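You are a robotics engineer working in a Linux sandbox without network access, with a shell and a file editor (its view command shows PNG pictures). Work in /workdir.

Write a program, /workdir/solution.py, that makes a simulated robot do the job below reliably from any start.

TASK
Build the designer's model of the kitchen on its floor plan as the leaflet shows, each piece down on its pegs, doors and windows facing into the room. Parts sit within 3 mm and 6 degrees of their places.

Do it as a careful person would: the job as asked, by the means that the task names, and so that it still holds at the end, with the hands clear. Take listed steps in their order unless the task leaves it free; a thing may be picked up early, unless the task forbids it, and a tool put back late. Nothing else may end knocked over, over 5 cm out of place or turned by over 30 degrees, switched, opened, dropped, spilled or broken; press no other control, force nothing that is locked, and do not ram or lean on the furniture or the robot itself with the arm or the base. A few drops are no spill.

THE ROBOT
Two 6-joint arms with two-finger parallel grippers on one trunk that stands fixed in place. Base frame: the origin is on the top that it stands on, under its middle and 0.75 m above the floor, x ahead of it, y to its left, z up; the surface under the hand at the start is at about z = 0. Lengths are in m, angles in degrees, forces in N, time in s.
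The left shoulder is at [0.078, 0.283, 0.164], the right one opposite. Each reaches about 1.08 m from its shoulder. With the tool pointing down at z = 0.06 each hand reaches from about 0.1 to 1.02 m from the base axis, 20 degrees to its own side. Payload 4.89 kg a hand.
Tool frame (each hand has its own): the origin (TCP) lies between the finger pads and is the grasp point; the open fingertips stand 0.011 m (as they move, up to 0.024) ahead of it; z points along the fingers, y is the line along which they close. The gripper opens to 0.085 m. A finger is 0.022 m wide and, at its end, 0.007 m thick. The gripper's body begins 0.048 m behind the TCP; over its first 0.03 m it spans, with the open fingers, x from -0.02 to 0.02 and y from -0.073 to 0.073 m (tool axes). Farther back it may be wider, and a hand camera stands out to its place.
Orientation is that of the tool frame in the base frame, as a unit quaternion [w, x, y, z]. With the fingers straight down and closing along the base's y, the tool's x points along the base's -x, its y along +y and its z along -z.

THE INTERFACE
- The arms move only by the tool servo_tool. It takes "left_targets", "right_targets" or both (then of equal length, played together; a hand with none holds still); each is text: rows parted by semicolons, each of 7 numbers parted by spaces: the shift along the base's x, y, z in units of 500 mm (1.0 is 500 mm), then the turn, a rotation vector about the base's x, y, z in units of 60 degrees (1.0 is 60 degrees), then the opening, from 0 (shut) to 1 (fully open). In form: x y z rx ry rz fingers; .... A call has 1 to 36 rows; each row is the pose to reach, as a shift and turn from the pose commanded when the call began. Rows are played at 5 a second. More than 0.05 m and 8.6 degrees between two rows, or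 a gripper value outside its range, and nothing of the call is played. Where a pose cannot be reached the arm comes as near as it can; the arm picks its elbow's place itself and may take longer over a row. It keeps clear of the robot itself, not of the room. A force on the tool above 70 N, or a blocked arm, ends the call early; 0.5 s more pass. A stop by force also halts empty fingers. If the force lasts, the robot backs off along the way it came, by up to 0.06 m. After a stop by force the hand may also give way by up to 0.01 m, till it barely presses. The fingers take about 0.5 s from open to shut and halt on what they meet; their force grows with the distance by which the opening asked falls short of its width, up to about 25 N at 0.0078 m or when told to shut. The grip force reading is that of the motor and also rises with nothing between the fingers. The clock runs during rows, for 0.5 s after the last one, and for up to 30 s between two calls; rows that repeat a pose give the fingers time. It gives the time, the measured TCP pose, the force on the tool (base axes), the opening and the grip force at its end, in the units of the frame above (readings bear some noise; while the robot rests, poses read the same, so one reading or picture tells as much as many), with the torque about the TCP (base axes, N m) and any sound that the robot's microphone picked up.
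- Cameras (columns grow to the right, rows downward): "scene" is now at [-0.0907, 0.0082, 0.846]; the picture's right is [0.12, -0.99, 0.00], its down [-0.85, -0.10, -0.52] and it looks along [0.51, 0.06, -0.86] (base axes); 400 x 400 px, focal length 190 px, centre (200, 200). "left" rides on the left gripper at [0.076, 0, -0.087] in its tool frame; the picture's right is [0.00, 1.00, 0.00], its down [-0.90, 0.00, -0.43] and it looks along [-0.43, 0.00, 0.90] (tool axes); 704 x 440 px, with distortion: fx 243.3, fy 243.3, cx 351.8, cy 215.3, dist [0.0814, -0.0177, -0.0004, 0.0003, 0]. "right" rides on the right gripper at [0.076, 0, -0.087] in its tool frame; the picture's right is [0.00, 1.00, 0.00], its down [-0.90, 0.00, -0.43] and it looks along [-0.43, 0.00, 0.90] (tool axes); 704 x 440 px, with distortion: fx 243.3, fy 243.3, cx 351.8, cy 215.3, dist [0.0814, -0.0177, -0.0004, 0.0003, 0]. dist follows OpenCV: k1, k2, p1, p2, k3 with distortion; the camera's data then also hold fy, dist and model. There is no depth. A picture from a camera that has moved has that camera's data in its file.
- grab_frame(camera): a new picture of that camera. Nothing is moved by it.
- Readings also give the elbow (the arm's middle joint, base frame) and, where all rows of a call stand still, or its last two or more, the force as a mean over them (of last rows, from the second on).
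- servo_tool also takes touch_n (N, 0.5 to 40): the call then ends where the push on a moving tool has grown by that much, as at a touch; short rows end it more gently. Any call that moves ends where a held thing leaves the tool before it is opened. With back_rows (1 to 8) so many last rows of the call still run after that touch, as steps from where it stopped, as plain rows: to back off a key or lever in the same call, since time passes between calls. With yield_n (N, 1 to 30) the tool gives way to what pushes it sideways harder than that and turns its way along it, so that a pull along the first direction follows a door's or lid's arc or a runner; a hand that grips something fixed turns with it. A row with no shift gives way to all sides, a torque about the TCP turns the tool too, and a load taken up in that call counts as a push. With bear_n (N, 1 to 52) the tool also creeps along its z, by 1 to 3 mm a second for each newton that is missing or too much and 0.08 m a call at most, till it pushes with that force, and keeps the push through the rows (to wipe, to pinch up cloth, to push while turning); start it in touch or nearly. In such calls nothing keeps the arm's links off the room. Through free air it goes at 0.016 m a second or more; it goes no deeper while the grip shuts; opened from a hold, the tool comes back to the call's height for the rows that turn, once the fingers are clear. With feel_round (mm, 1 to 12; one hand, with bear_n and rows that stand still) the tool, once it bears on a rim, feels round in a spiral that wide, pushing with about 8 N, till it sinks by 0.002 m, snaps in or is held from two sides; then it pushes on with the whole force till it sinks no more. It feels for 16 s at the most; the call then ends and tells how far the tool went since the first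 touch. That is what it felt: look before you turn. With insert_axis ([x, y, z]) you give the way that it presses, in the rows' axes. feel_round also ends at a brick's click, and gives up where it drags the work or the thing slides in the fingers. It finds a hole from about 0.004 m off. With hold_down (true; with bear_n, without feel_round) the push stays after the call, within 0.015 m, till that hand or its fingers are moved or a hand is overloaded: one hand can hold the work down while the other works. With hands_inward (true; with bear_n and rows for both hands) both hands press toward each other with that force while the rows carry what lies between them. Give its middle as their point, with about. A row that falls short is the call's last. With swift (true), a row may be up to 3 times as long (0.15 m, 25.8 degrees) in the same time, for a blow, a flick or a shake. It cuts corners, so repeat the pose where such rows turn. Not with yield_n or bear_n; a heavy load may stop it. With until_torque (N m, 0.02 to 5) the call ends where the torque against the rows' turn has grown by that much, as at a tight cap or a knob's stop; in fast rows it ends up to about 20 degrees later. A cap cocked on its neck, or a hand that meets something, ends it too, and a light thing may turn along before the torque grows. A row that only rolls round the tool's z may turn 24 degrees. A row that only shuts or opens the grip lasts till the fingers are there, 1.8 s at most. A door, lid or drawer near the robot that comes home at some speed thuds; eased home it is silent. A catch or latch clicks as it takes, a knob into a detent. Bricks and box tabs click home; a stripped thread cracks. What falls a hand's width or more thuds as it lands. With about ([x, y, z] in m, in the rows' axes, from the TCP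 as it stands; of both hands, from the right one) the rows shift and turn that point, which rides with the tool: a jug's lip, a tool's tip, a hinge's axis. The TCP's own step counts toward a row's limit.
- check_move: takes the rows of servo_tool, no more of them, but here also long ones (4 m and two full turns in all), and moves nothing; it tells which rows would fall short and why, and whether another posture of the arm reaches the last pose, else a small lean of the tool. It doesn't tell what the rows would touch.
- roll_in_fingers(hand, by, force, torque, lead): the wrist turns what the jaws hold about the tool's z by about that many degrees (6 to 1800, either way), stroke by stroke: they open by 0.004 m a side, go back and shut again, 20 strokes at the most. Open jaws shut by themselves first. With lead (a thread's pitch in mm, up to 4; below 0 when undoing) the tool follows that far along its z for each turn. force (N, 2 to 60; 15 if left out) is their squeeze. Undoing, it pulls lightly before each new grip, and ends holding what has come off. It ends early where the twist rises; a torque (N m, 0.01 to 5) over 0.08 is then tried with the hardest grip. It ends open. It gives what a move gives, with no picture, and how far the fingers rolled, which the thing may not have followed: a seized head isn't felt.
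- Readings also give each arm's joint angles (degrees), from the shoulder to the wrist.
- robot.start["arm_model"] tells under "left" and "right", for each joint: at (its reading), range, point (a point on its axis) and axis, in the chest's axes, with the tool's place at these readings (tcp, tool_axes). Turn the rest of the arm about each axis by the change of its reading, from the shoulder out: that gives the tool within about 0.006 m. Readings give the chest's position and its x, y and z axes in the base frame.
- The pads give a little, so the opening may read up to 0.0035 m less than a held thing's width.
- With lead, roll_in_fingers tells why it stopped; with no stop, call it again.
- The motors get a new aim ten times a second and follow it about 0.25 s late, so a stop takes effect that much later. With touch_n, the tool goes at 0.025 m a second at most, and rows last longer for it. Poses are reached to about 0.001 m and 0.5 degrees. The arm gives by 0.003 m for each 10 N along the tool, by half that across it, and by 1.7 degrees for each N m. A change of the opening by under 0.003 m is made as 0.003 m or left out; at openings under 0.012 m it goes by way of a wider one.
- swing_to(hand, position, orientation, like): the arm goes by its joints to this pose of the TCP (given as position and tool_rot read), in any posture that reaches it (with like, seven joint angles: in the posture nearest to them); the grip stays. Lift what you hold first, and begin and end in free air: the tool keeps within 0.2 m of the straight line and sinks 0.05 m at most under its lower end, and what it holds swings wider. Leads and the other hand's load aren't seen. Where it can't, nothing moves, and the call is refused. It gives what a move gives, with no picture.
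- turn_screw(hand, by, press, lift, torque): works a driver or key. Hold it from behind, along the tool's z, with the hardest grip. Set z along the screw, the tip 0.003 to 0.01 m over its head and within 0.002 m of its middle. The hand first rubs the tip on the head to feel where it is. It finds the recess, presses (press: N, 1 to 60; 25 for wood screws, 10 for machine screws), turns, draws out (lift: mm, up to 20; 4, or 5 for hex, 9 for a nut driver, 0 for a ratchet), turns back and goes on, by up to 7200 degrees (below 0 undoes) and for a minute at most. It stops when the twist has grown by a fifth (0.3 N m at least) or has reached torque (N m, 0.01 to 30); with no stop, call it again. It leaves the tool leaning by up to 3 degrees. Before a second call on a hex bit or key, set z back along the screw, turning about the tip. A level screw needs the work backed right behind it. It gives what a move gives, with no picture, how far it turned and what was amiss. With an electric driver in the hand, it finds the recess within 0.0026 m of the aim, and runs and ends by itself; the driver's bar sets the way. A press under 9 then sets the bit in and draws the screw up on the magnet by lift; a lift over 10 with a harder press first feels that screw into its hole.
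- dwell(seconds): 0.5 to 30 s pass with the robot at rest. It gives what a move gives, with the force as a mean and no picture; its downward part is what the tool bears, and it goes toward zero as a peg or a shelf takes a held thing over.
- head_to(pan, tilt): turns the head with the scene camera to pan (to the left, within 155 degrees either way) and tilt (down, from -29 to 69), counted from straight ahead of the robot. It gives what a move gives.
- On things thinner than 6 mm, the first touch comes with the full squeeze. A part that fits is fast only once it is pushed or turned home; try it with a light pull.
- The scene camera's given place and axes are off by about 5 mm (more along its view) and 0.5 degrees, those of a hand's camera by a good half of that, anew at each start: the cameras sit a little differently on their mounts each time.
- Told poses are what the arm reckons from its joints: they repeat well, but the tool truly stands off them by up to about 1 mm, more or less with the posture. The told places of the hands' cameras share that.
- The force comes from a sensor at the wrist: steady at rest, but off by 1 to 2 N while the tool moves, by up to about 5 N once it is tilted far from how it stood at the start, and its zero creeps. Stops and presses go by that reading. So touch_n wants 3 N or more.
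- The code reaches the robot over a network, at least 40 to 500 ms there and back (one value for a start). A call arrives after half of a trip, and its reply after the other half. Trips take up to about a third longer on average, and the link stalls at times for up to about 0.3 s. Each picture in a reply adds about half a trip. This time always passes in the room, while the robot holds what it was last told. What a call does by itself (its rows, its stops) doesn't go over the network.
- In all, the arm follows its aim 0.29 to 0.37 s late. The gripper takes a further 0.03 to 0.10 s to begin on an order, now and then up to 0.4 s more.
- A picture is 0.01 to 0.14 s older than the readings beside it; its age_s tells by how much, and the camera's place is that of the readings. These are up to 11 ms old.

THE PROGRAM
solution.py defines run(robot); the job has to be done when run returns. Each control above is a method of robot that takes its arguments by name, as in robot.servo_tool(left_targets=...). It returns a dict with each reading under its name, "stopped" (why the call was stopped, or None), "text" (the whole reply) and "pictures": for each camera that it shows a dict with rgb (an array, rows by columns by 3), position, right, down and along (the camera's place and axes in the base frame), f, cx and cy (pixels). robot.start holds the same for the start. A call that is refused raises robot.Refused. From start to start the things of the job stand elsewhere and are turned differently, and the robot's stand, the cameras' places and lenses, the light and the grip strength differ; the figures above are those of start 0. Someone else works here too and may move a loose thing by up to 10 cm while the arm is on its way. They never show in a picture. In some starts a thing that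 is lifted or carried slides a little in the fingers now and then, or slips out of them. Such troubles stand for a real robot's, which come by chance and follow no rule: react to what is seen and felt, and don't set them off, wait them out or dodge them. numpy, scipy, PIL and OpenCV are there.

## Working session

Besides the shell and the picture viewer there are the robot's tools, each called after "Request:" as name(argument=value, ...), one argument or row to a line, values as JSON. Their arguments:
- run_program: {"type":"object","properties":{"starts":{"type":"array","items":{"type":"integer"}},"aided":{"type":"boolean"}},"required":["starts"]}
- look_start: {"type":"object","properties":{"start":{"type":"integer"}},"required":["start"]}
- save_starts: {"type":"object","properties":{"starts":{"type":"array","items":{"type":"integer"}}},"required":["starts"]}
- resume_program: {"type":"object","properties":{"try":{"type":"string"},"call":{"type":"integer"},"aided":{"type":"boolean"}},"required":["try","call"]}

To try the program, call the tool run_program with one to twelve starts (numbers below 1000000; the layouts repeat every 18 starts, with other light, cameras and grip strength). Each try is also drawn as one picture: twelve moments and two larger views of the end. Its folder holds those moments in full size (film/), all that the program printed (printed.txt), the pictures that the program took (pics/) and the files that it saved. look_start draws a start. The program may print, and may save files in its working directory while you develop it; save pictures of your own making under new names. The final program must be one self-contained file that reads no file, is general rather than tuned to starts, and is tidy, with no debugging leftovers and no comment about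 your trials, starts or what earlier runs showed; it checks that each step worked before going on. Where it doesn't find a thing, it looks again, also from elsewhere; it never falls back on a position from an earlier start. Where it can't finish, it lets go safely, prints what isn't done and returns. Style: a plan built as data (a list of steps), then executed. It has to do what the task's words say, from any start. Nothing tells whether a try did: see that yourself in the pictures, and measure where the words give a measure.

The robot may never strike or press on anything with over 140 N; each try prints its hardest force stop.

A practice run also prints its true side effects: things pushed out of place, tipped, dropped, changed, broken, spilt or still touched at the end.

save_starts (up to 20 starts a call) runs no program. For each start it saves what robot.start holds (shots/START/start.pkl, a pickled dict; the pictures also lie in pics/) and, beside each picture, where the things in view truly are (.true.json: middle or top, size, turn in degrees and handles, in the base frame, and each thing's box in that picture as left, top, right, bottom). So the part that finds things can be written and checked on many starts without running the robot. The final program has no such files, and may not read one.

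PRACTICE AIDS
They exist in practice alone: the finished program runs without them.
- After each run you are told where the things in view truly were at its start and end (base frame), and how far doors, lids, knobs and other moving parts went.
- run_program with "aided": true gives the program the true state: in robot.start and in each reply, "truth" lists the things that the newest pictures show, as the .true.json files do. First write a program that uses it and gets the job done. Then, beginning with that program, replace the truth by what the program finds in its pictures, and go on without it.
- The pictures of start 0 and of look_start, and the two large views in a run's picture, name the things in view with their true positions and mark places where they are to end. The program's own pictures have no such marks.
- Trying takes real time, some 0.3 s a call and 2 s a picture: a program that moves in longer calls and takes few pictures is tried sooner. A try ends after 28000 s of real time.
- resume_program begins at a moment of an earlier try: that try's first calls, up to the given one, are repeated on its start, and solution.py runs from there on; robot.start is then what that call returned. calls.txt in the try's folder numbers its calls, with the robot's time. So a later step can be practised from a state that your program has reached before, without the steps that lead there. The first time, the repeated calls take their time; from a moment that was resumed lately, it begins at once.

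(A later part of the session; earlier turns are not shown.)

```bash
cd /workdir/dev; cat m_site.py m_move.py m_find.py
```

```text
# ----------------------------------------------------------------------------
# What stands on the table
# ----------------------------------------------------------------------------

PLATE = Boxes.spanning((*PLATE_SPAN, 0, PLATE_TOP))
PLATE_PEGS = Boxes.spanning((*PLATE_SPAN, PLATE_TOP, PLATE_TOP + PEG))
TABLE_SPAN, TABLE_EDGE = (-0.2, 0.8, -0.66, 0.66), -0.1
MOST_VIEWS = 50


@functools.lru_cache(maxsize=None)
def model_outline(built):
    """The plate, the footprints that are still bare, and the pieces of the steps that are done."""
    bare = [step.footprint for step in PLAN if step.at[2] == PLATE_TOP and step not in built]
    plate = plate_outline(bare)
    plate.solid = PLATE
    return sum((step.kind.outline.at(step.pose) for step in built), plate)


class Site:
    def __init__(self, floor, leaflet, views):
        self.floor, self.leaflet, self.views = floor, LEAFLET_SOLID.at(leaflet), views
        self.built, self.loose, self.bare_racks = (), [], Boxes()
        self.doubtful = []       # weak finds, which may be worth a closer look
        self.phantoms = []       # finds that a closer look proved false
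        self.lost = []           # pieces that have gone from where they were
        self.alarms = []         # the kinds that seemed to have moved, and from where
        self.floor_lost = False

    @property
    def model(self):
        return model_outline(self.built)

    def sights(self, but=None):
        """What may hide something from a camera."""
        return self.leaflet + self.model.solid.at(self.floor) + solid_of(p for p in self.loose if p is not but)

    def things(self, but=None):
        """What an arm has to keep clear of."""
        racks = sum((piece.rack for piece in self.loose), self.bare_racks)
        return self.sights(but) + racks + PLATE_PEGS.at(self.floor) + HEAD_POST

    def missing(self):
        """The kinds of the pieces that are neither built nor known to lie somewhere."""
        kinds = [step.kind for step in PLAN if step not in self.built]
        for piece in self.loose:
            kinds.remove(piece.kind)
        return kinds

    def on_plate(self, point):
        return PLATE.at(self.floor).distances(point * [1, 1, 0]).min() < 10 * MM

    def may_be(self, piece):
        """Whether a find is a new one, and stands where there is room for it."""
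        model = sum((step.kind.blocks.at(step.pose) for step in self.built), PLATE).at(self.floor)
        return (piece.middle[0] > TABLE_EDGE and piece.fits_among(self.loose)
                and not piece.overlaps(self.leaflet + model + HEAD_POST)
                and not any(false.kind is piece.kind and np.linalg.norm(false.middle - piece.middle) < 12 * MM
                            for false in self.phantoms))

    def candidates(self, kind, grid, lying):
        """Where the views suggest a piece of a kind: as it is laid out or, with lying, in any other way."""
        rests = [(RACK_TOP * kind.racked, np.eye(3))]
        if lying:
            rests += itertools.product((0, (PLATE_TOP + 2) * MM), (np.eye(3), turn(90 * X), turn(90 * Y)))
        former = [piece for piece in self.lost if piece.kind is kind]
        fallen, found = any(piece.tumbled for piece in former), []
        for index, (level, attitude) in enumerate(rests):
            pieces = [Piece(kind, frame, level=index == 0, tumbled=fallen or index > 0)
                      for frame in guesses(kind, self.views, grid, level, attitude)]
            pieces = [p for p in pieces if self.may_be(p) and (level > RACK_TOP) == self.on_plate(p.middle)]
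            found += pieces[:5 if lying else 14]
        things = self.things() + BOUNDS
        for piece in former:
            for drop in np.arange(0, piece.solid.corners()[..., 2].min() + 2 * MM, 4 * MM):
                under = Piece(kind, shifted(piece.pose, -drop * Z), level=False, tumbled=piece.tumbled)
                if under.solid.gap(things) < 4 * MM and self.may_be(under):
                    found.append(under)
        return with_variants(found)

    def detect(self, span, lying):
        """Look through the views for the missing pieces in a span of the table."""
        grid, wanted = grid_over(*span), self.missing()
        candidates = [piece for kind in dict.fromkeys(wanted) for piece in self.candidates(kind, grid, lying)]
        chosen, self.doubtful = choose_pieces(candidates, wanted, self.views, self.sights(), self.may_be)
        for piece in chosen:
            piece.sure = piece.share > SURE_SHARE
        self.loose += chosen

    def refit(self, piece, views):
        """Give a piece that pose near its own which some views bear out best."""
        self.loose.remove(piece)
        kind, others = piece.kind, self.sights()
        grid = grid_over(*span_round(piece.middle, kind.half.max() + 0.06))
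        places = guesses(kind, views, grid, max(piece.middle[2] - abs(piece.up @ kind.half), 0), piece.attitude, 6)
        rivals = with_variants(replace(piece, pose=place, faced=False) for place in [piece.pose, *places])
        for find in [piece, *rivals]:
            fit_loose(find, views, others)
            find.share *= self.may_be(find)
        best = max(rivals, key=lambda rival: rival.share * (np.linalg.norm(rival.middle - piece.middle) < 0.05))
        if best.share > piece.share + 0.02:
            vars(piece).update(vars(best))
        self.loose.append(piece)

    def next_unsure(self):
        """The tallest find that wants a closer look, else the best weak one of a missing kind; or None."""
        unsure = [piece for piece in self.loose if not piece.sure]
        if unsure:
            return max(unsure, key=lambda piece: piece.middle[2])
        for piece in self.doubtful:
            if piece.share > FAINT_SHARE and piece.kind in self.missing() and self.may_be(piece):
                self.loose.append(piece)
                return piece
        return None

    def headroom(self):
        """The height over which a hand can meet no piece whose place is still unknown."""
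        kinds = self.missing() + [piece.kind for piece in self.loose if not piece.sure]
        return max((kind.size[2] * MM + 0.035 for kind in kinds), default=0.0)

    def take(self, piece):
        self.loose = [other for other in self.loose if other is not piece]
        self.bare_racks += piece.rack

    def lose(self, piece):
        """Give up what was known of a piece's place, and the views that still show it there."""
        self.take(piece)
        self.lost.append(piece)
        self.views = []

    def doubt(self, piece):
        """Keep a piece's place only as a guess, which fresh views have to bear out."""
        self.lose(piece)
        self.loose.append(piece)
        piece.sure = False

    def note(self, view):
        """Keep a view, and let it confirm and sharpen the poses of the loose pieces near it."""
        def near(piece, reach):
            return piece.sure and np.linalg.norm(piece.middle - view.eye) < reach and nearest_views([view], piece.middle, 1)

        excused = [kind for kind, eye in self.alarms if np.linalg.norm(eye - view.eye) < 0.02]
        moved = [piece for piece in self.loose
                 if piece.kind not in excused and near(piece, 0.34) and has_moved(piece, view, self.sights(piece))]
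        for piece in moved:
            self.alarms.append((piece.kind, view.eye))
            self.doubt(piece)
        self.views = self.views[1 - MOST_VIEWS:] + [view]
        if moved:
            raise Trouble(f"the {moved[0].kind.name} isn't where it was")
        for piece in self.loose:
            if near(piece, 0.27):
                fit_loose(piece, self.views, self.sights(piece))

    def fit_model(self, views, floor, cargo=Boxes()):
        others = cargo.grown(2 * MM) + self.leaflet + solid_of(self.loose)
        return fit_pose(self.model, views, floor, (3 * MM, 3 * MM, MM, 0.2, 0.2, 1), (6, 4, 2.5, 1.5, 1.5), others)

    def register(self, view, cargo, follow):
        """Move a view's camera to where the model says that it is; with follow, move the model first.

        Returns the move.
        """
        fit = self.fit_model([view], self.floor, cargo)
        self.floor_lost = fit.share < 0.5
        if self.floor_lost:
            raise Trouble("the floor plan isn't where it was")
        if follow:
            self.floor = flat_pose(*fit.pose[:2, 3], 0, yaw_of(fit.pose))
        move = self.floor @ inv(fit.pose)
        view.camera = move @ view.camera
        return move

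    def find_floor(self, views):
        """Find the plate again, near where it was."""
        size = np.ptp(np.reshape(PLATE_SPAN, (2, 2)), axis=1)
        places = spot_tops(views, grid_over(*span_round(self.floor[:3, 3], 0.34)), PLATE_TOP * MM, *size, 6)
        places = [place @ flat_pose(0, 0, 0, 180 * (place[:3, 0] @ self.floor[:3, 0] < 0)) for place in places]
        fit = max((self.fit_model(views, place) for place in [self.floor, *places]), key=lambda fit: fit.share)
        self.floor, self.floor_lost = flat_pose(*fit.pose[:2, 3], 0, yaw_of(fit.pose)), fit.share < 0.5

    def blind_spots(self, arms):
        """Bare places on the table, those that the views show least first."""
        spots = np.array([(x, y, 0.02) for x in np.arange(0, 0.76, 0.05) for y in np.arange(-0.6, 0.61, 0.05)])
        spots = spots[np.min([np.linalg.norm(spots[:, :2] - arm.shoulder[:2], axis=1) for arm in arms], axis=0) > 0.12]
        spots = spots[self.things().distances(spots + 0.01 * Z).min(0) > 0]
        seen = sum((view.shows(view.project(spots)) * ~self.sights().hide(view.eye, spots)
                    / ((spots - view.eye) ** 2).sum(1) for view in self.views), np.zeros(len(spots)))
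        return spots[np.argsort(seen)]

    def resting_places(self, piece, attitude):
        """Poses for a piece in an attitude, on bare places near it that leave room for the fingers."""
        half = np.abs(attitude @ piece.kind.half)
        spots = np.array([(x, y, 0) for x in np.arange(0.2, 0.7, 0.025) for y in np.arange(-0.5, 0.51, 0.025)])
        room = self.things(piece).distances(spots + 10 * MM * Z).min(0) - np.hypot(*half[:2])
        awkward = np.linalg.norm(spots - piece.middle, axis=1) + 5 * np.maximum(0.045 - room, 0) + 0.2 * (spots[:, 0] < 0.27)
        resting = pose(half[2] * Z, attitude) @ pose(-piece.kind.middle)
        best = [spots[k] for k in np.argsort(awkward) if room[k] > 0.012][:16:4]
        return [flat_pose(*spot, yaw) @ resting for spot in best for yaw in range(0, 360, 30)]


# ----------------------------------------------------------------------------
# Getting about with two arms
# ----------------------------------------------------------------------------

CARRY_PACE = 0.6


class Mover:
    def __init__(self, robot):
        self.robot, self.site = robot, None
        self.arms = right, left = Arm(robot, "right"), Arm(robot, "left")
        right.other, left.other = left, right

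    def room(self, arm, other_tool=None):
        """An arm's room, with the other arm at a pose or as it stands; its links may stay as near to things as they are."""
        things = self.site.things() + arm.other.cargo.at(arm.other.tool if other_tool is None else other_tool)
        links = arm.posture(arm.aim).moving
        gaps = (things.distances(links.middles) - links.radii).min(1, keepdims=True)
        return Room(arm, things.grown(np.minimum(gaps - LINK_GAP - 0.5 * MM, 0)), other_tool, arm.cargo,
                    arm.width if arm.load else None)

    def way(self, arm, goal):
        """A low way for a load, or one above all pieces for an empty hand; or None."""
        return self.room(arm).way(arm.aim, goal, 0 if arm.load else SAFE_HEIGHT)

    def go(self, arm, goal):
        if np.allclose(arm.aim[:3, 3], goal[:3, 3], atol=MM) and np.allclose(arm.aim, goal, atol=0.01):
            return
        way = self.way(arm, goal)
        if way is None:
            raise Trouble(f"the {arm.side} arm finds no way")
        try:
            for corner in way:
                arm.move(corner, CARRY_PACE if arm.load else 1)
        except Trouble:
            arm.barred += [] if arm.load else [goal]
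            raise

    def rise(self, arm):
        """Go straight up till the hand and its load are clear of all things."""
        end = self.room(arm).above(arm.aim)
        if end[2, 3] > arm.aim[2, 3]:
            arm.move(end, 0.2 if arm.load else 0.4)

    def waiting_pose(self, arm, park):
        """Where an arm can wait while the other one goes to a park: where it is, or at a park of its own; or None."""
        other = arm.other
        if np.allclose(other.aim, park, atol=0.01) or self.way(other, park) is not None:
            return arm.aim
        return next((own for own in arm.parks if not arm.load and self.way(arm, own) is not None
                     and self.room(other, own).way(other.aim, park, SAFE_HEIGHT) is not None), None)

    def make_way(self, arm, park):
        """Send the other arm to a park; this one draws back first if it is in the way."""
        waiting = self.waiting_pose(arm, park)
        if waiting is None:
            raise Trouble(f"the {arm.other.side} arm can't make way")
        self.go(arm, waiting)
        self.go(arm.other, park)

    def gets_to(self, arm, goal, park):
        """Whether the other arm can go to a park, and this one's empty hand then to a goal."""
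        waiting = self.waiting_pose(arm, park)
        return waiting is not None and self.room(arm, park).way(waiting, goal, SAFE_HEIGHT) is not None

    def parks(self, arm):
        """The parks that the other arm can go to."""
        return (park for park in arm.other.parks if self.waiting_pose(arm, park) is not None)


# ----------------------------------------------------------------------------
# Looking
# ----------------------------------------------------------------------------

NEAR_LOOKS, WIDE_LOOKS = (0.15, 0.19, 0.24, 0.3), (0.24, 0.3, 0.36)


class GivingUp(Exception):
    """The job can't be finished."""


def survey_poses(arm):
    """Poses from which an arm sees the plate at several yaws, and those for its side of the table."""
    side = arm.inward
    over_plate = [tool_pose((0.34, 0, 0.28), 0, 10 * Y), tool_pose((0.33, -0.02 * side, 0.19), -90 * side),
                  tool_pose((0.33, 0.02 * side, 0.19), 90 * side), tool_pose((0.27, -0.03 * side, 0.24), 180)]
    along_side = []
    for x, yaw, lean, z in ((0.25, 90, 25, 0.27), (0.42, 90, 25, 0.28), (0.58, 90, 25, 0.31),
                            (0.54, 0, 25, 0.32), (0.45, -90, 0, 0.27), (0.25, -90, 0, 0.26)):
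        y = 0.268 * x - 0.297 - WRIST_BEHIND_TCP * np.sin(np.radians(lean))
        along_side.append(tool_pose((x, side * y, z), side * yaw, -side * lean * X))
    return over_plate, along_side


def face_points(kind, frame, normals):
    """Points spread over some sides of a piece at a pose, with their normals."""
    spread = np.array(list(itertools.product((-0.9, 0, 0.9), repeat=2)))
    points = [kind.middle + normal * (kind.half + 0.5 * MM) + np.insert(part, np.abs(normal).argmax(), 0) * kind.half
              for normal in normals for part in spread]
    return apply(frame, points), np.repeat(normals, len(spread), axis=0) @ frame[:3, :3].T


def patch_round(spot, reach, height):
    """Points of a level square round a spot."""
    steps = np.linspace(-reach, reach, 5)
    return spot * [1, 1, 0] + [(x, y, height) for x in steps for y in steps]


class Finder(Mover):
    def survey(self):
        """Find the plate, the leaflet and the pieces."""
        for arm in self.arms:
            arm.move(shifted(arm.aim, (0.33 - arm.aim[2, 3]) * Z))
        self.arms[1].move(tool_pose((0.5, 0.33, 0.33), 0))
        views = []
        for arm in self.arms:
            floor, own = self.study_plate(arm)
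            for tool in survey_poses(arm)[1]:
                arm.move(tool)
                own.append(arm.look())
            better_floor, better_mount, share = calibrate(own, floor, arm.mount)
            if share > 0.6:
                floor, arm.mount = better_floor, better_mount
            for view in own:
                view.camera = nudged(view.told, arm.mount)
            views += own
        self.site = Site(floor, find_leaflet(views, floor), views)
        self.site.detect(TABLE_SPAN, False)

    def study_plate(self, arm):
        """Look at the plate from several yaws, which also tells how the arm's camera sits on its mount."""
        for shift in (0, 0, 0), (0.03, 0, 0.05), (-0.03, 0, 0.09):
            views = []
            for tool in survey_poses(arm)[0]:
                arm.move(shifted(tool, shift))
                views.append(arm.look())
            floor, mount, share = calibrate(views, spot_plate(views), arm.mount)
            if share > 0.6:
                arm.mount = mount
                return floor, views
        raise GivingUp("the floor plan can't be found")

    def look_at(self, points, normals, distances, earlier, blockers):
        """A picture of points that face along normals, from a good place away from those of earlier ones."""
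        site, eyes = self.site, [view.eye for view in earlier]
        arms = sorted(self.arms, key=lambda arm: np.linalg.norm(arm.shoulder - points.mean(0)), reverse=len(eyes) == 3)
        for arm in arms:
            for park in self.parks(arm):
                vantages = self.room(arm, park).vantages(points, normals, blockers, distances, eyes, site.headroom())
                for tool in itertools.islice(vantages, 5):
                    if self.gets_to(arm, tool, park):
                        self.make_way(arm, park)
                        self.go(arm, tool)
                        view = arm.look()
                        site.note(view)
                        return view
        raise Trouble("there is no place to look from")

    def look_over(self, points, count):
        views = []
        for _ in range(count):
            views.append(self.look_at(points, Z, WIDE_LOOKS, views, self.site.sights()))
        return views

    def examine(self, piece):
        """Look closely at an unsure find, and keep or drop it."""
        site, views = self.site, []
        points, normals = face_points(piece.kind, piece.pose, (X, Y, Z, -X, -Y, -Z))
        while len(views) < 2 or len(views) < 3 and abs(piece.share - LEAST_SHARE) < 0.06:
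            views.append(self.look_at(points, normals, NEAR_LOOKS, views, site.sights(piece)))
            if len(views) > 1:
                site.refit(piece, views)
        piece.sure = piece.share > LEAST_SHARE
        if not piece.sure:
            site.loose.remove(piece)
            site.phantoms.append(piece)

    def verify(self):
        for piece in itertools.islice(iter(self.site.next_unsure, None), len(PLAN)):
            self.examine(piece)

    def search(self, spot):
        """Look round a spot for the missing pieces, however they lie."""
        site, views = self.site, []
        while site.missing() and len(views) < 4:
            for _ in range(2):
                views.append(self.look_at(patch_round(spot, 0.09, 0.03), Z, WIDE_LOOKS, views, site.sights()))
            site.detect(span_round(spot, 0.22), True)
            self.verify()

    def find_pieces(self):
        """Look till the places of all loose pieces are known: where they were last, then all over the table."""
        site, searched = self.site, []

        def search_at(spots):
            for spot in spots:
                if site.missing() and all(np.linalg.norm((spot - former)[:2]) > 0.15 for former in searched):
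                    searched.append(spot)
                    self.search(spot)

        self.verify()
        search_at([piece.middle for piece in site.lost])
        if site.missing():
            site.detect(TABLE_SPAN, True)
            self.verify()
            search_at(site.blind_spots(self.arms))
        site.lost, site.doubtful, site.phantoms = [], [], []

    def face(self, piece):
        """Look at a piece till it is clear which way round it lies, or five looks have not told."""
        site, views = self.site, []
        while not piece.faced:
            face_piece(piece, site.views, site.sights(piece))
            if piece.faced or len(views) == 5:
                return
            points, normals = [], []
            for frame, face in itertools.product(lookalikes(piece), telling_faces(piece)):
                marked = face.points[face.pattern > 0.2]
                marked = marked[np.linspace(0, len(marked) - 1, 12).astype(int)] + MM * face.normal
                points += list(apply(frame, marked))
                normals += [frame[:3, :3] @ face.normal] * len(marked)
            views.append(self.look_at(np.array(points), np.array(normals), NEAR_LOOKS[:3], views, site.sights()))
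```

```bash
cd /workdir/dev; cat m_hand.py m_work.py x_log.py
```

```text
# ----------------------------------------------------------------------------
# Taking pieces and putting them down
# ----------------------------------------------------------------------------

FIRST_LIFT, OVER_PEGS, HOME = np.array([12, 8, -1.2]) * MM
FEELING_HEIGHTS, BLOCKED = np.array([4.6, 3.6, 2.5]) * MM, 3.3
# Where the pushes aim beside the place, in mm; before each group the load is looked at anew from higher up.
NUDGES = (((0, 0), (0, 0), (1.1, 0), (-1.1, 0), (0, 1.1), (0, -1.1)),
          ((0, 0), (1.2, 1.2), (-1.2, -1.2), (1.2, -1.2), (-1.2, 1.2)),
          ((0, 0), (2.4, 0), (-2.4, 0), (0, 2.4), (0, -2.4)))


@dataclass(eq=False)
class Load:
    """A piece in a hand."""
    piece: Piece
    transfer: Transfer
    hold: np.ndarray         # the piece's pose in the tool's frame

    @property
    def across(self):
        """The axis of the piece along which the fingers close."""
        return np.eye(3)[np.abs(self.hold[1, :3]).argmax()]

    def fit(self, views, tool, others):
        """Fit the piece as it was held, unless the views show it clearly better slid or tipped in the fingers."""
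        grip, loose = self.transfer.grip, np.r_[1 - self.across, self.across] > 0
        change = pose(-grip.contact) @ grip.tool @ self.hold @ pose(grip.contact)

        def fit_from(slide, doubt, radii):
            slide = slide + loose * np.r_[change[:3, 3], rotvec_of(change)]
            start = nudged(tool @ inv(grip.tool) @ pose(grip.contact), slide) @ pose(-grip.contact)
            doubts = np.where(loose, doubt, np.repeat([0.7, 0.4], 3)) * np.repeat([MM, 1], 3)
            return fit_pose(self.piece.kind.outline, views, start, doubts, radii, others, grip.contact)

        held = fit_from(np.zeros(6), 1.5, (3, 2, 1.5, 1.5))
        if held.even_share > 0.87:
            return held
        slides = np.diag(np.repeat([5 * MM, 6], 3))[loose]
        slid = max((fit_from(slide, 4, (7, 4, 2.5, 1.5, 1.5)) for slide in (np.zeros(6), *slides, *-slides)),
                   key=lambda fit: fit.merit)
        return slid if slid.merit > held.merit + 0.16 / len(views) else held


def is_seated(kind, frame, place):
    """Whether a piece at a pose has its holes down over the pegs of a place."""
    misses = apply(frame, kind.hole_points) - apply(place, kind.hole_points)
    return np.linalg.norm(misses[:, :2], axis=1).max() < 4 * MM and np.abs(misses[:, 2]).max() < 3.3 * MM


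class Handler(Finder):
    def __init__(self, robot):
        super().__init__(robot)
        self.shunned = []        # the arms and tool poses of grips that have failed
        self.restaged = []       # the pieces that have been moved to a better place

    def plan(self, piece, grips, goals, focus):
        """The best transfer of a piece to one of the goals for which the arms find their ways, or None."""
        things, shunned = self.site.things(piece), list(self.shunned)

        @functools.lru_cache(maxsize=None)
        def may_park(arm, number):
            return self.waiting_pose(arm, arm.other.parks[number]) is not None

        for transfer in itertools.islice(transfers(piece, grips, goals, self.arms, may_park, things, focus, shunned), 12):
            arm, grip, tool = transfer.arm, transfer.grip, transfer.tool_at(piece)
            laden = Room(arm, things, transfer.park, piece.kind.solid.at(inv(grip.tool)), grip.width)
            if (self.gets_to(arm, self.room(arm).above(tool), transfer.park)
                    and laden.way(shifted(tool, FIRST_LIFT * Z), laden.above(transfer.goal @ grip.tool)) is not None):
                return transfer
            shunned.append((arm, tool))
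        return None

    def approach(self, piece, transfer):
        """Bring the open hand over a piece, and see on the way that it is still there."""
        arm, site = transfer.arm, self.site
        self.make_way(arm, transfer.park)
        arm.opening, room = transfer.opening, self.room(arm)
        hover = room.above(transfer.tool_at(piece))
        high = shifted(hover, (SAFE_HEIGHT - hover[2, 3]) * Z)
        if high[2, 3] > hover[2, 3] + 0.03 and room.passable(hover, high):
            self.go(arm, high)
            site.note(arm.look())
            arm.move(self.room(arm).above(transfer.tool_at(piece)))
        else:
            self.go(arm, hover)
        site.note(arm.look())
        arm.line_up(transfer.tool_at(piece), 0.2)

    def pick(self, piece, transfer):
        self.approach(piece, transfer)
        arm, grip, site, tool = transfer.arm, transfer.grip, self.site, transfer.tool_at(piece)
        try:
            if not hand_fits(tool, (grip.width, transfer.opening), site.things(piece)) or arm.falls_short(tool):
                raise Trouble(f"the fingers don't get to the {piece.kind.name}")
            arm.creep(tool, 0.025)
            arm.set_opening(0)
            if not -4.5 * MM < arm.width - grip.width < 2 * MM:
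                site.phantoms += [replace(piece)] if arm.width < 2 * MM else []
                arm.set_opening(transfer.opening)
                raise Trouble(f"the grip on the {piece.kind.name} is amiss")
        except Trouble:
            self.shunned.append((arm, tool))
            site.doubt(piece)
            raise
        site.take(piece)
        arm.load = Load(piece, transfer, inv(grip.tool))
        arm.move(shifted(arm.aim, FIRST_LIFT * Z), 0.1)

    def station(self, arm, goal):
        """A tool pose that holds the load near its goal, yet well clear of all things."""
        room, tool = self.room(arm), goal @ inv(arm.load.hold)
        asides = sorted(itertools.product((0, -9 * MM, 9 * MM), repeat=2), key=np.linalg.norm)
        for rise, (x, y) in itertools.product(np.arange(16 * MM, 0.2, 4 * MM), asides):
            trial = shifted(tool, self.site.floor[:3, :3] @ (x, y, rise))
            if room.clear(trial, 4 * MM, 9 * MM):
                return trial
        raise Trouble(f"there is no room for the {arm.load.piece.kind.name}")

    def watch(self, arm, goal, earlier):
        """Bring the other hand's camera to where it sees the load broadside, away from the eyes of earlier looks.

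        Returns whether it got there.
        """
        other, load, home = arm.other, arm.load, goal @ inv(arm.load.hold)
        points, normals = face_points(load.piece.kind, shifted(goal, OVER_PEGS * Z), (load.across, -load.across))
        rooms = [self.room(other, tool) for tool in (home, shifted(arm.aim, 0.04 * Z))]
        distances = np.array([0.13, 0.17, 0.22, 0.28]) + load.piece.kind.half.max() / 2
        vantages = self.room(other).vantages(points, normals, self.site.sights() + arm.body(home)[0], distances, earlier, squareness=3)
        for tool in itertools.islice((tool for tool in vantages if all(room.clear(tool) for room in rooms)), 12):
            if self.way(other, tool) is not None:
                self.go(other, tool)
                earlier.append(apply(tool, CAMERA_AT))
                return True
        return False

    def sight_load(self, arm, watched):
        """Where the load is beside the model, by its hand's camera and, if watched, by the other's."""
        load, site, views = arm.load, self.site, [arm.look()]
        tool = site.register(views[0], arm.cargo.at(arm.tool), True) @ arm.tool
        if watched:
            views.append(arm.other.look())
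            site.register(views[-1], arm.cargo.at(arm.tool), False)
        fit = load.fit(views, tool, site.sights())
        if fit.count and fit.share < 0.4:
            raise Trouble(f"the {load.piece.kind.name} doesn't show in the hand")
        load.hold = inv(tool) @ fit.pose
        return fit.pose

    def push(self, arm, home):
        """Push the load down over its pegs, feeling the way; returns False if it stands on them."""
        free = arm.force[2]
        for height in *FEELING_HEIGHTS, HOME:
            end = shifted(home, height * Z)
            if arm.play(arm.between(arm.aim, end, MM, 1) + [end] * 2):
                raise Trouble(f"the {arm.side} arm was stopped over the pegs")
            if height > HOME and arm.force[2] - free > BLOCKED:
                return False
        return True

    def seat(self, arm, step):
        """Bring the load over its pegs and push it down on them."""
        site, kind, watched, eyes = self.site, step.kind, False, []
        place = step.pose @ flat_pose(0, 0, 0, 30 * round(yaw_of(inv(site.floor) @ arm.load.transfer.goal) / 30))

        def home(nudge=(0, 0)):
            seen = self.sight_load(arm, watched)
            return site.floor @ pose(np.r_[nudge, 0] * MM) @ place @ inv(seen) @ arm.tool

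        for nudges in NUDGES:
            self.rise(arm)
            self.go(arm, self.station(arm, site.floor @ place))
            watched = self.watch(arm, site.floor @ place, eyes) or watched
            over = shifted(home(), OVER_PEGS * Z)
            arm.line_up(over, 0.1)
            if arm.play(arm.between(arm.aim, over, 3 * MM, 1) + [over], touch_n=TOUCH):
                continue
            for nudge in nudges:
                end = home(nudge)
                arm.line_up(end, 0.05)
                if self.push(arm, end) and is_seated(kind, self.sight_load(arm, watched), site.floor @ place):
                    return
                arm.move(shifted(end, (OVER_PEGS + MM) * Z), 0.1)
        raise Trouble(f"the {kind.name} doesn't go on its pegs")

    def let_go(self, arm):
        load, arm.load = arm.load, None
        arm.set_opening(load.transfer.release)

    def set_down(self, arm, goal):
        """Put the load down on the bare table."""
        piece = arm.load.piece
        self.go(arm, self.station(arm, goal))
        arm.load.hold = inv(arm.tool) @ arm.load.fit([arm.look()], arm.tool, self.site.sights()).pose
        tool = goal @ inv(arm.load.hold)
        arm.line_up(tool, 0.2)
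        arm.play(arm.between(arm.aim, shifted(tool, -6 * MM * Z), 1.5 * MM, 1), touch_n=3)
        self.let_go(arm)
        piece.pose, piece.level, piece.faced = goal, True, piece.faced and not piece.tumbled
        self.site.doubt(piece)
        self.rise(arm)

    def put_aside(self, arm):
        """Put the load down on a bare place, with the same side up."""
        load, site = arm.load, self.site
        self.rise(arm)
        held = Piece(load.piece.kind, arm.tool @ load.hold)
        widths, room = (arm.width, load.transfer.release), self.room(arm)
        for goal in site.resting_places(held, held.attitude):
            tool = shifted(goal @ inv(load.hold), 6 * MM * Z)
            if hand_fits(tool, widths, room.things) and room.reaches(tool) and self.way(arm, room.above(tool)) is not None:
                return self.set_down(arm, goal)
        raise Trouble(f"there is no place to put the {held.kind.name}")

    def restage(self, piece):
        """Move a piece to a bare place and, if it lies, tip it toward upright; returns whether that could be done."""
        grips = grips_for(piece.kind, tuple(piece.up))
        if piece.up[2] > 0:
            options = [(np.eye(3), grips), (np.eye(3), corner_grips(piece.kind))]
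        else:
            options = [(attitude, grips) for attitude in tips_toward_upright(piece)]
        for attitude, grips in options:
            goals = self.site.resting_places(piece, attitude)
            transfer = goals and self.plan(piece, grips, goals, goals[0][:3, 3])
            if transfer:
                self.pick(piece, transfer)
                self.set_down(transfer.arm, transfer.goal)
                return True
        return False


# ----------------------------------------------------------------------------
# Carrying out the plan
# ----------------------------------------------------------------------------

TRIES, POOR_GRIP = 9, -0.2


class Builder(Handler):
    def mend(self):
        """After a trouble: note what has dropped, empty the hands, lift them clear and find what has moved."""
        site = self.site
        for arm in self.arms:
            if arm.dropped:
                piece = Piece(arm.load.piece.kind, arm.tool @ arm.load.hold, tumbled=True)
                arm.load = None
                site.lose(piece)
            self.rise(arm)
        for arm in self.arms:
            if arm.load and not arm.load.piece.kind.racked:
                self.make_way(arm, arm.load.transfer.park)
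                self.put_aside(arm)
        if site.floor_lost and not self.holder:
            site.find_floor(self.look_over(patch_round(site.floor[:3, 3], 0.15, 0.02), 3))
        if site.lost and not self.holder:
            self.find_pieces()

    @property
    def holder(self):
        return next((arm for arm in self.arms if arm.load), None)

    def fetch(self, step):
        """Take the piece for a step, or do the next thing that has to come before that."""
        site, kind = self.site, step.kind
        if kind not in [piece.kind for piece in site.loose] or not all(piece.sure for piece in site.loose):
            self.find_pieces()
        pieces = [piece for piece in site.loose if piece.kind is kind or site.on_plate(piece.middle)]
        if not any(piece.kind is kind for piece in pieces):
            raise Trouble(f"the {kind.name} can't be found")
        piece = min(pieces, key=lambda piece: (piece.kind is kind, np.linalg.norm(piece.middle - site.floor[:3, 3])))
        self.face(piece)
        transfer = None
        if piece.kind is kind and piece.up[2] > 0:
            goals = [site.floor @ step.pose @ flat_pose(0, 0, 0, yaw) for yaw in kind.free_turns]
            transfer = self.plan(piece, grips_for(kind, tuple(Z)), goals, site.floor[:3, 3])
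        if transfer and (kind.racked or piece in self.restaged
                         or piece.faced and transfer.grip.merit(kind, (piece.pose, transfer.goal)) > POOR_GRIP):
            self.pick(piece, transfer)
        elif self.restage(piece):
            self.restaged.append(piece)
        elif transfer:
            self.pick(piece, transfer)
        else:
            self.shunned = []
            site.doubt(piece)
            raise Trouble(f"the {piece.kind.name} can't be taken")

    def stands(self, step, views):
        """Whether views, and more of them if need be, show a step's piece down on its pegs."""
        site, kind, views = self.site, step.kind, list(views)
        others = model_outline(tuple(done for done in site.built if done is not step)).solid.at(site.floor)
        place = site.floor @ step.pose
        for looks_left in 2, 1, 0:
            fit = fit_pose(kind.outline, views, place, np.repeat([2 * MM, 1.5], 3), (5, 3, 2, 1.5), others, kind.middle)
            if fit.merit > FAINT_SHARE and is_seated(kind, fit.pose, place):
                return True
            if looks_left:
                points, normals = face_points(kind, place, (X, Y, Z, -X, -Y))
                views.append(self.look_at(points, normals, NEAR_LOOKS, views, others + site.leaflet))
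                site.register(views[-1], Boxes(), False)
        return False

    def undo(self, step):
        """Count a step as open again, and its piece as lost."""
        site = self.site
        site.built = tuple(done for done in site.built if done is not step)
        site.lose(Piece(step.kind, site.floor @ step.pose @ pose(PEG * MM * Z), tumbled=True))

    def place(self, arm, step):
        """Seat the load, let go of it and see that it stays."""
        site = self.site
        self.seat(arm, step)
        self.let_go(arm)
        site.built += (step,)
        self.rise(arm)
        view = arm.look()
        site.register(view, Boxes(), True)
        if not self.stands(step, [view]):
            self.undo(step)
            raise Trouble(f"the {step.kind.name} isn't down on its pegs")

    def ordered(self, plan):
        """The steps in the leaflet's order; of one number, those last whose pieces will stand in a shoulder's sweep."""
        def hinders(step):
            solid = step.kind.solid.at(self.site.floor @ step.pose)
            return solid.distances([arm.shoulder for arm in self.arms]).min() < SHOULDER_SWEEP

        return sorted(plan, key=lambda step: (step.number, hinders(step)))

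    def carry_out(self, step):
        self.shunned, self.restaged = [], []
        for arm in self.arms:
            arm.barred = []
        for _ in range(TRIES):
            try:
                self.mend()
                if step not in self.site.built and not self.holder:
                    self.fetch(step)
                if self.holder:
                    self.place(self.holder, step)
            except (Trouble, self.robot.Refused) as trouble:
                print(f"At the {step.kind.name}: {trouble}.")
            if step in self.site.built:
                return
        raise GivingUp(f"the {step.kind.name} isn't in its place")

    def inspect(self):
        """Look the whole model over, and open the steps again whose pieces have left their places."""
        site = self.site
        views = self.look_over(patch_round(site.floor[:3, 3], 0.12, 0.06), 3)
        for view in views:
            site.register(view, Boxes(), view is views[0])
        for step in site.built:
            if not step.kind.pegs and not self.stands(step, views):
                self.undo(step)

    def finish(self):
        """Put down what a hand still holds, and take both hands away."""
        for arm in self.arms:
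            with contextlib.suppress(Trouble, self.robot.Refused):
                if arm.load and not arm.dropped:
                    self.put_aside(arm)
            with contextlib.suppress(Trouble, self.robot.Refused):
                if arm.load and not arm.dropped:
                    arm.play(arm.between(arm.aim, shifted(arm.aim, -arm.aim[2, 3] * Z), 3 * MM, 1), touch_n=3)
            with contextlib.suppress(Trouble, self.robot.Refused):
                if arm.load:
                    self.let_go(arm)
                self.rise(arm)
        for arm in self.arms:
            with contextlib.suppress(Trouble, self.robot.Refused):
                for park in itertools.islice(self.parks(arm), 1):
                    self.make_way(arm, park)


def run(robot):
    builder = Builder(robot)
    try:
        builder.survey()
        steps = builder.ordered(PLAN)
        for step in steps:
            builder.carry_out(step)
        builder.inspect()
        for step in steps:
            builder.carry_out(step)
    except (GivingUp, Trouble, robot.Refused) as reason:
        print(f"Stopped: {reason}.")
    if builder.site:
        builder.finish()
    undone = [step.kind.name for step in PLAN if not builder.site or step not in builder.site.built]
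    print(f"Not in place: {', '.join(undone)}." if undone else "The kitchen is built.")


# ---- development log (not part of the final program) ----
import pickle, time, traceback
LOG, STATE = [], dict(pics=0, t=0.0, truth=None, b=None, step=None)
def say(*a): print('%5.0f' % STATE['t'], *a, flush=True)
def r1(v, k=1): return str(np.round(np.asarray(v, float), k).tolist()).replace(' ', '')
def slim(a): return {k: v for k, v in a.reading.items() if k not in ('pictures', 'text', 'truth', 'arm_model')}
def snap(b):
    s = b.site
    return dict(pic=STATE['pics'], t=STATE['t'], floor=s.floor, leaflet=vars(s.leaflet), racks=vars(s.bare_racks), built=[PLAN.index(st) for st in s.built],
        step=STATE['step'] and PLAN.index(STATE['step']), loose=[{**vars(p), 'kind': p.kind.name} for p in s.loose], lost=[{**vars(p), 'kind': p.kind.name} for p in s.lost],
        views=[v.number for v in s.views],
        arms={a.side: dict(reading=slim(a), aim=a.aim, mount=a.mount, opening=a.opening,
            load=a.load and dict(name=a.load.piece.kind.name, hold=a.load.hold, grip=vars(a.load.transfer.grip), goal=a.load.transfer.goal, release=a.load.transfer.release)) for a in b.arms})
class Spy:
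    def __init__(s, robot): s._r = robot; s.start = robot.start; s.Refused = robot.Refused
    def __getattr__(s, name):
        f = getattr(s._r, name)
        def g(**k):
            r = f(**k); STATE['t'] = r.get('time', STATE['t'])
            if name == 'grab_frame':
                STATE['pics'] += 1; STATE['truth'] = r.get('truth')
                LOG.append(('pic', k['camera'], r.get('truth'), {a.side: (slim(a), a.mount) for a in STATE['b'].arms}))
            if STATE['t'] > 5000: raise SystemError('too long')
            if r.get('stopped'): say('STOPPED', r['stopped'][:120])
            t = r.get('text', '')
            for w in ('thud', 'click', 'crack', 'sound'):
                if w in t: say('SOUND', t[max(0, t.index(w) - 40):t.index(w) + 60].replace('\n', ' ')); break
            return r
        return g
def wrap_method(cls, name, before=None, after=None, log=True):
    f = getattr(cls, name)
    def g(self, *a, **k):
        b = STATE['b']
        if log and b and b.site is not None: LOG.append((name, snap(b), [getattr(x, 'side', None) or getattr(getattr(x, 'kind', None), 'name', None) or getattr(x, 'number', None) or (x if isinstance(x, (bool, np.bool_, np.ndarray)) else None) for x in a]))
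        if before: before(self, *a, **k)
        r = f(self, *a, **k)
        if after: after(self, r, *a, **k)
        return r
    setattr(cls, name, g)
_fit_pose = fit_pose
FITS = []
def fit_pose(*a, **k):
    r = _fit_pose(*a, **k); FITS.append(r); del FITS[:-60]; return r
_calibrate = calibrate
def calibrate(*a):
    r = _calibrate(*a); say('calibrate %.2f' % r[2], r1(r[1][:3] / MM), r1(r[1][3:], 2)); return r
def fs(f): return '%.2f/%.2f/%d' % (f.share, f.even_share, f.count)
def true_of(kind, near):
    tt = [t for t in STATE['truth'] or [] if t['name'].endswith(kind.name)]
    return min(tt, key=lambda t: np.linalg.norm(t['centre'][:2] - near[:2])) if tt else None
def terr(kind, frame):
    c = apply(frame, (kind.solid.corners().reshape(-1, 3).max(0) + kind.solid.corners().reshape(-1, 3).min(0)) / 2); t = true_of(kind, c)
    return t and r1((t['centre'] - c) / MM) + ' %.0f' % wrap(t['yaw'] - yaw_of(frame))
def _looked(a, v): v.number = STATE['pics'] - 1
def _pick(b, p, t):
    g = t.grip
    say('PICK', p.kind.name, t.arm.side, r1(p.middle, 2), 'w%.0f o%.0f' % (g.width / MM, t.opening / MM), 'contact', r1(g.contact / MM, 0), 'lean %.0f' % np.linalg.norm(t.arm.yaw_and_lean(t.tool_at(p))[1]), 'merit %.2f' % g.merit(p.kind, (p.pose, t.goal)))
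def _approached(b, r, p, t): say('  over %.2f' % p.share, 'true-est', terr(p.kind, p.pose))
def _picked(b, r, p, t):
    a = t.arm; LOG.append(('lifted', snap(b), [a.side]))
def slid_by(a, hold):
    g = a.load.transfer.grip; sl = pose(-g.contact) @ g.tool @ hold @ pose(g.contact)
    return r1(sl[:3, 3] / MM) + r1(rotvec_of(sl))
def off(frame, place):
    d = inv(place) @ frame
    return r1(d[:3, 3] / MM) + r1(rotvec_of(d @ flat_pose(0, 0, 0, -30 * round(yaw_of(d) / 30))))
def _sight(b, *a): FITS.clear()
def _sighted(b, seen, a, w, e=None):
    fit = [f for f in FITS if f.pose is seen][0]
    k = a.load.piece.kind; n = 2 if w else 1
    sd = max(np.sqrt(np.linalg.eigvalsh((J @ fit.covariance @ J.T)[:2, :2]).max()) for h in k.hole_points for J in [np.c_[np.eye(3), np.radians(np.cross(np.eye(3), h - a.load.transfer.grip.contact)).T]])
    say('  sight' + '+' * bool(e) + '*' * bool(w), ' '.join('%.2f' % f.share for f in FITS[:n]), fs(FITS[n]), *(['SLID', fs(fit)] if fit is not FITS[n] else []), 'at', off(fit.pose, b.site.floor @ STATE['step'].pose),
        'slid', slid_by(a, a.load.hold), 'sd%.1f' % (sd / MM), 'true', terr(k, a.tool @ inv(a.load.transfer.grip.tool)))
def _push(b, a, home): STATE['f'] = a.force; STATE['pushing'] = []
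def _played(a, r, *x, **k):
    if STATE.get('pushing') is not None: STATE['pushing'].append(r1(a.force - STATE['f']) + ' %.1f' % ((a.tool[2, 3] - a.aim[2, 3]) / MM))
def _pushed(b, r, a, home): say('  push', r, *STATE['pushing']); STATE['pushing'] = None
def _stands(b, *a): STATE['n'] = STATE['pics']
def _stood(b, r, st, v):
    f = FITS[-1]; say('  stands', st.kind.name, r, fs(f), off(f.pose, b.site.floor @ st.pose), 'looks', STATE['pics'] - STATE['n'], 'true', terr(st.kind, b.site.floor @ st.pose))
def _surveyed(b, r): say('survey', r1(b.site.floor[:2, 3], 3), r1(yaw_of(b.site.floor)), 'missing', [k.name for k in b.site.missing()], [(p.kind.name[:5], int(p.share * 100)) for p in b.site.loose if not p.sure])
def _detected(s, r, span, lying):
    if lying: say('detect', r1(span, 2), 'missing', [k.name for k in s.missing()], [(p.kind.name[:5], int(p.share * 100), r1(p.middle, 3), r1(p.up, 0)) for p in s.loose[-2:] + s.doubtful[:2]])
def _examine(b, p): STATE['was'] = p.share
def _examined(b, r, p): say('examine', p.kind.name, p.sure, '%.2f -> %.2f' % (STATE['was'], p.share), r1(p.middle, 2), 'true-est', terr(p.kind, p.pose))
def _face(b, p): STATE['n'] = STATE['pics']
def _faced(b, r, p):
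    if STATE['pics'] > STATE['n']: say('face', p.kind.name, p.faced, 'looks', STATE['pics'] - STATE['n'])
wrap_method(Arm, 'look', None, _looked, False)
wrap_method(Arm, 'play', None, _played, False)
wrap_method(Site, 'detect', None, _detected)
wrap_method(Site, 'note')
wrap_method(Builder, 'approach', None, _approached)
wrap_method(Builder, 'pick', _pick, _picked)
wrap_method(Builder, 'plan')
wrap_method(Builder, 'sight_load', _sight, _sighted)
wrap_method(Builder, 'push', _push, _pushed)
wrap_method(Builder, 'stands', _stands, _stood)
wrap_method(Builder, 'survey', lambda b: STATE.update(b=b), _surveyed)
wrap_method(Builder, 'examine', _examine, _examined)
wrap_method(Builder, 'face', _face, _faced)
wrap_method(Builder, 'mend')
wrap_method(Builder, 'set_down', lambda b, a, g: say('  set down', r1(g[:3, 3], 2)))
wrap_method(Builder, 'watch', None, lambda b, r, a, g, e: r or say('  watch', r))
_carry_out = Builder.carry_out
def carry_out(b, st):
    STATE['step'] = st
    under = [s for s in PLAN if s.kind.pegs and s.at[2] + s.kind.size[2] == st.at[2] and abs(s.at[0] - st.at[0]) < 60 and abs(s.at[1] - st.at[1]) < 60]
    if st in STATE.setdefault('failed', []) or any(s not in b.site.built for s in under): return
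    try: _carry_out(b, st)
    except GivingUp as e:
        say('FAILED', e); STATE['failed'].append(st)
        if b.holder or len(STATE['failed']) > 1: raise
    pickle.dump(LOG, open('log.pkl', 'wb'))
Builder.carry_out = carry_out
_run = run
def run(robot):
    t0 = time.process_time()
    try:
        _run(Spy(robot))
    except Exception:
        print(traceback.format_exc())
    finally:
        pickle.dump(LOG, open('log.pkl', 'wb')); say('end cpu', round(time.process_time() - t0), 'pics', STATE['pics'])
```

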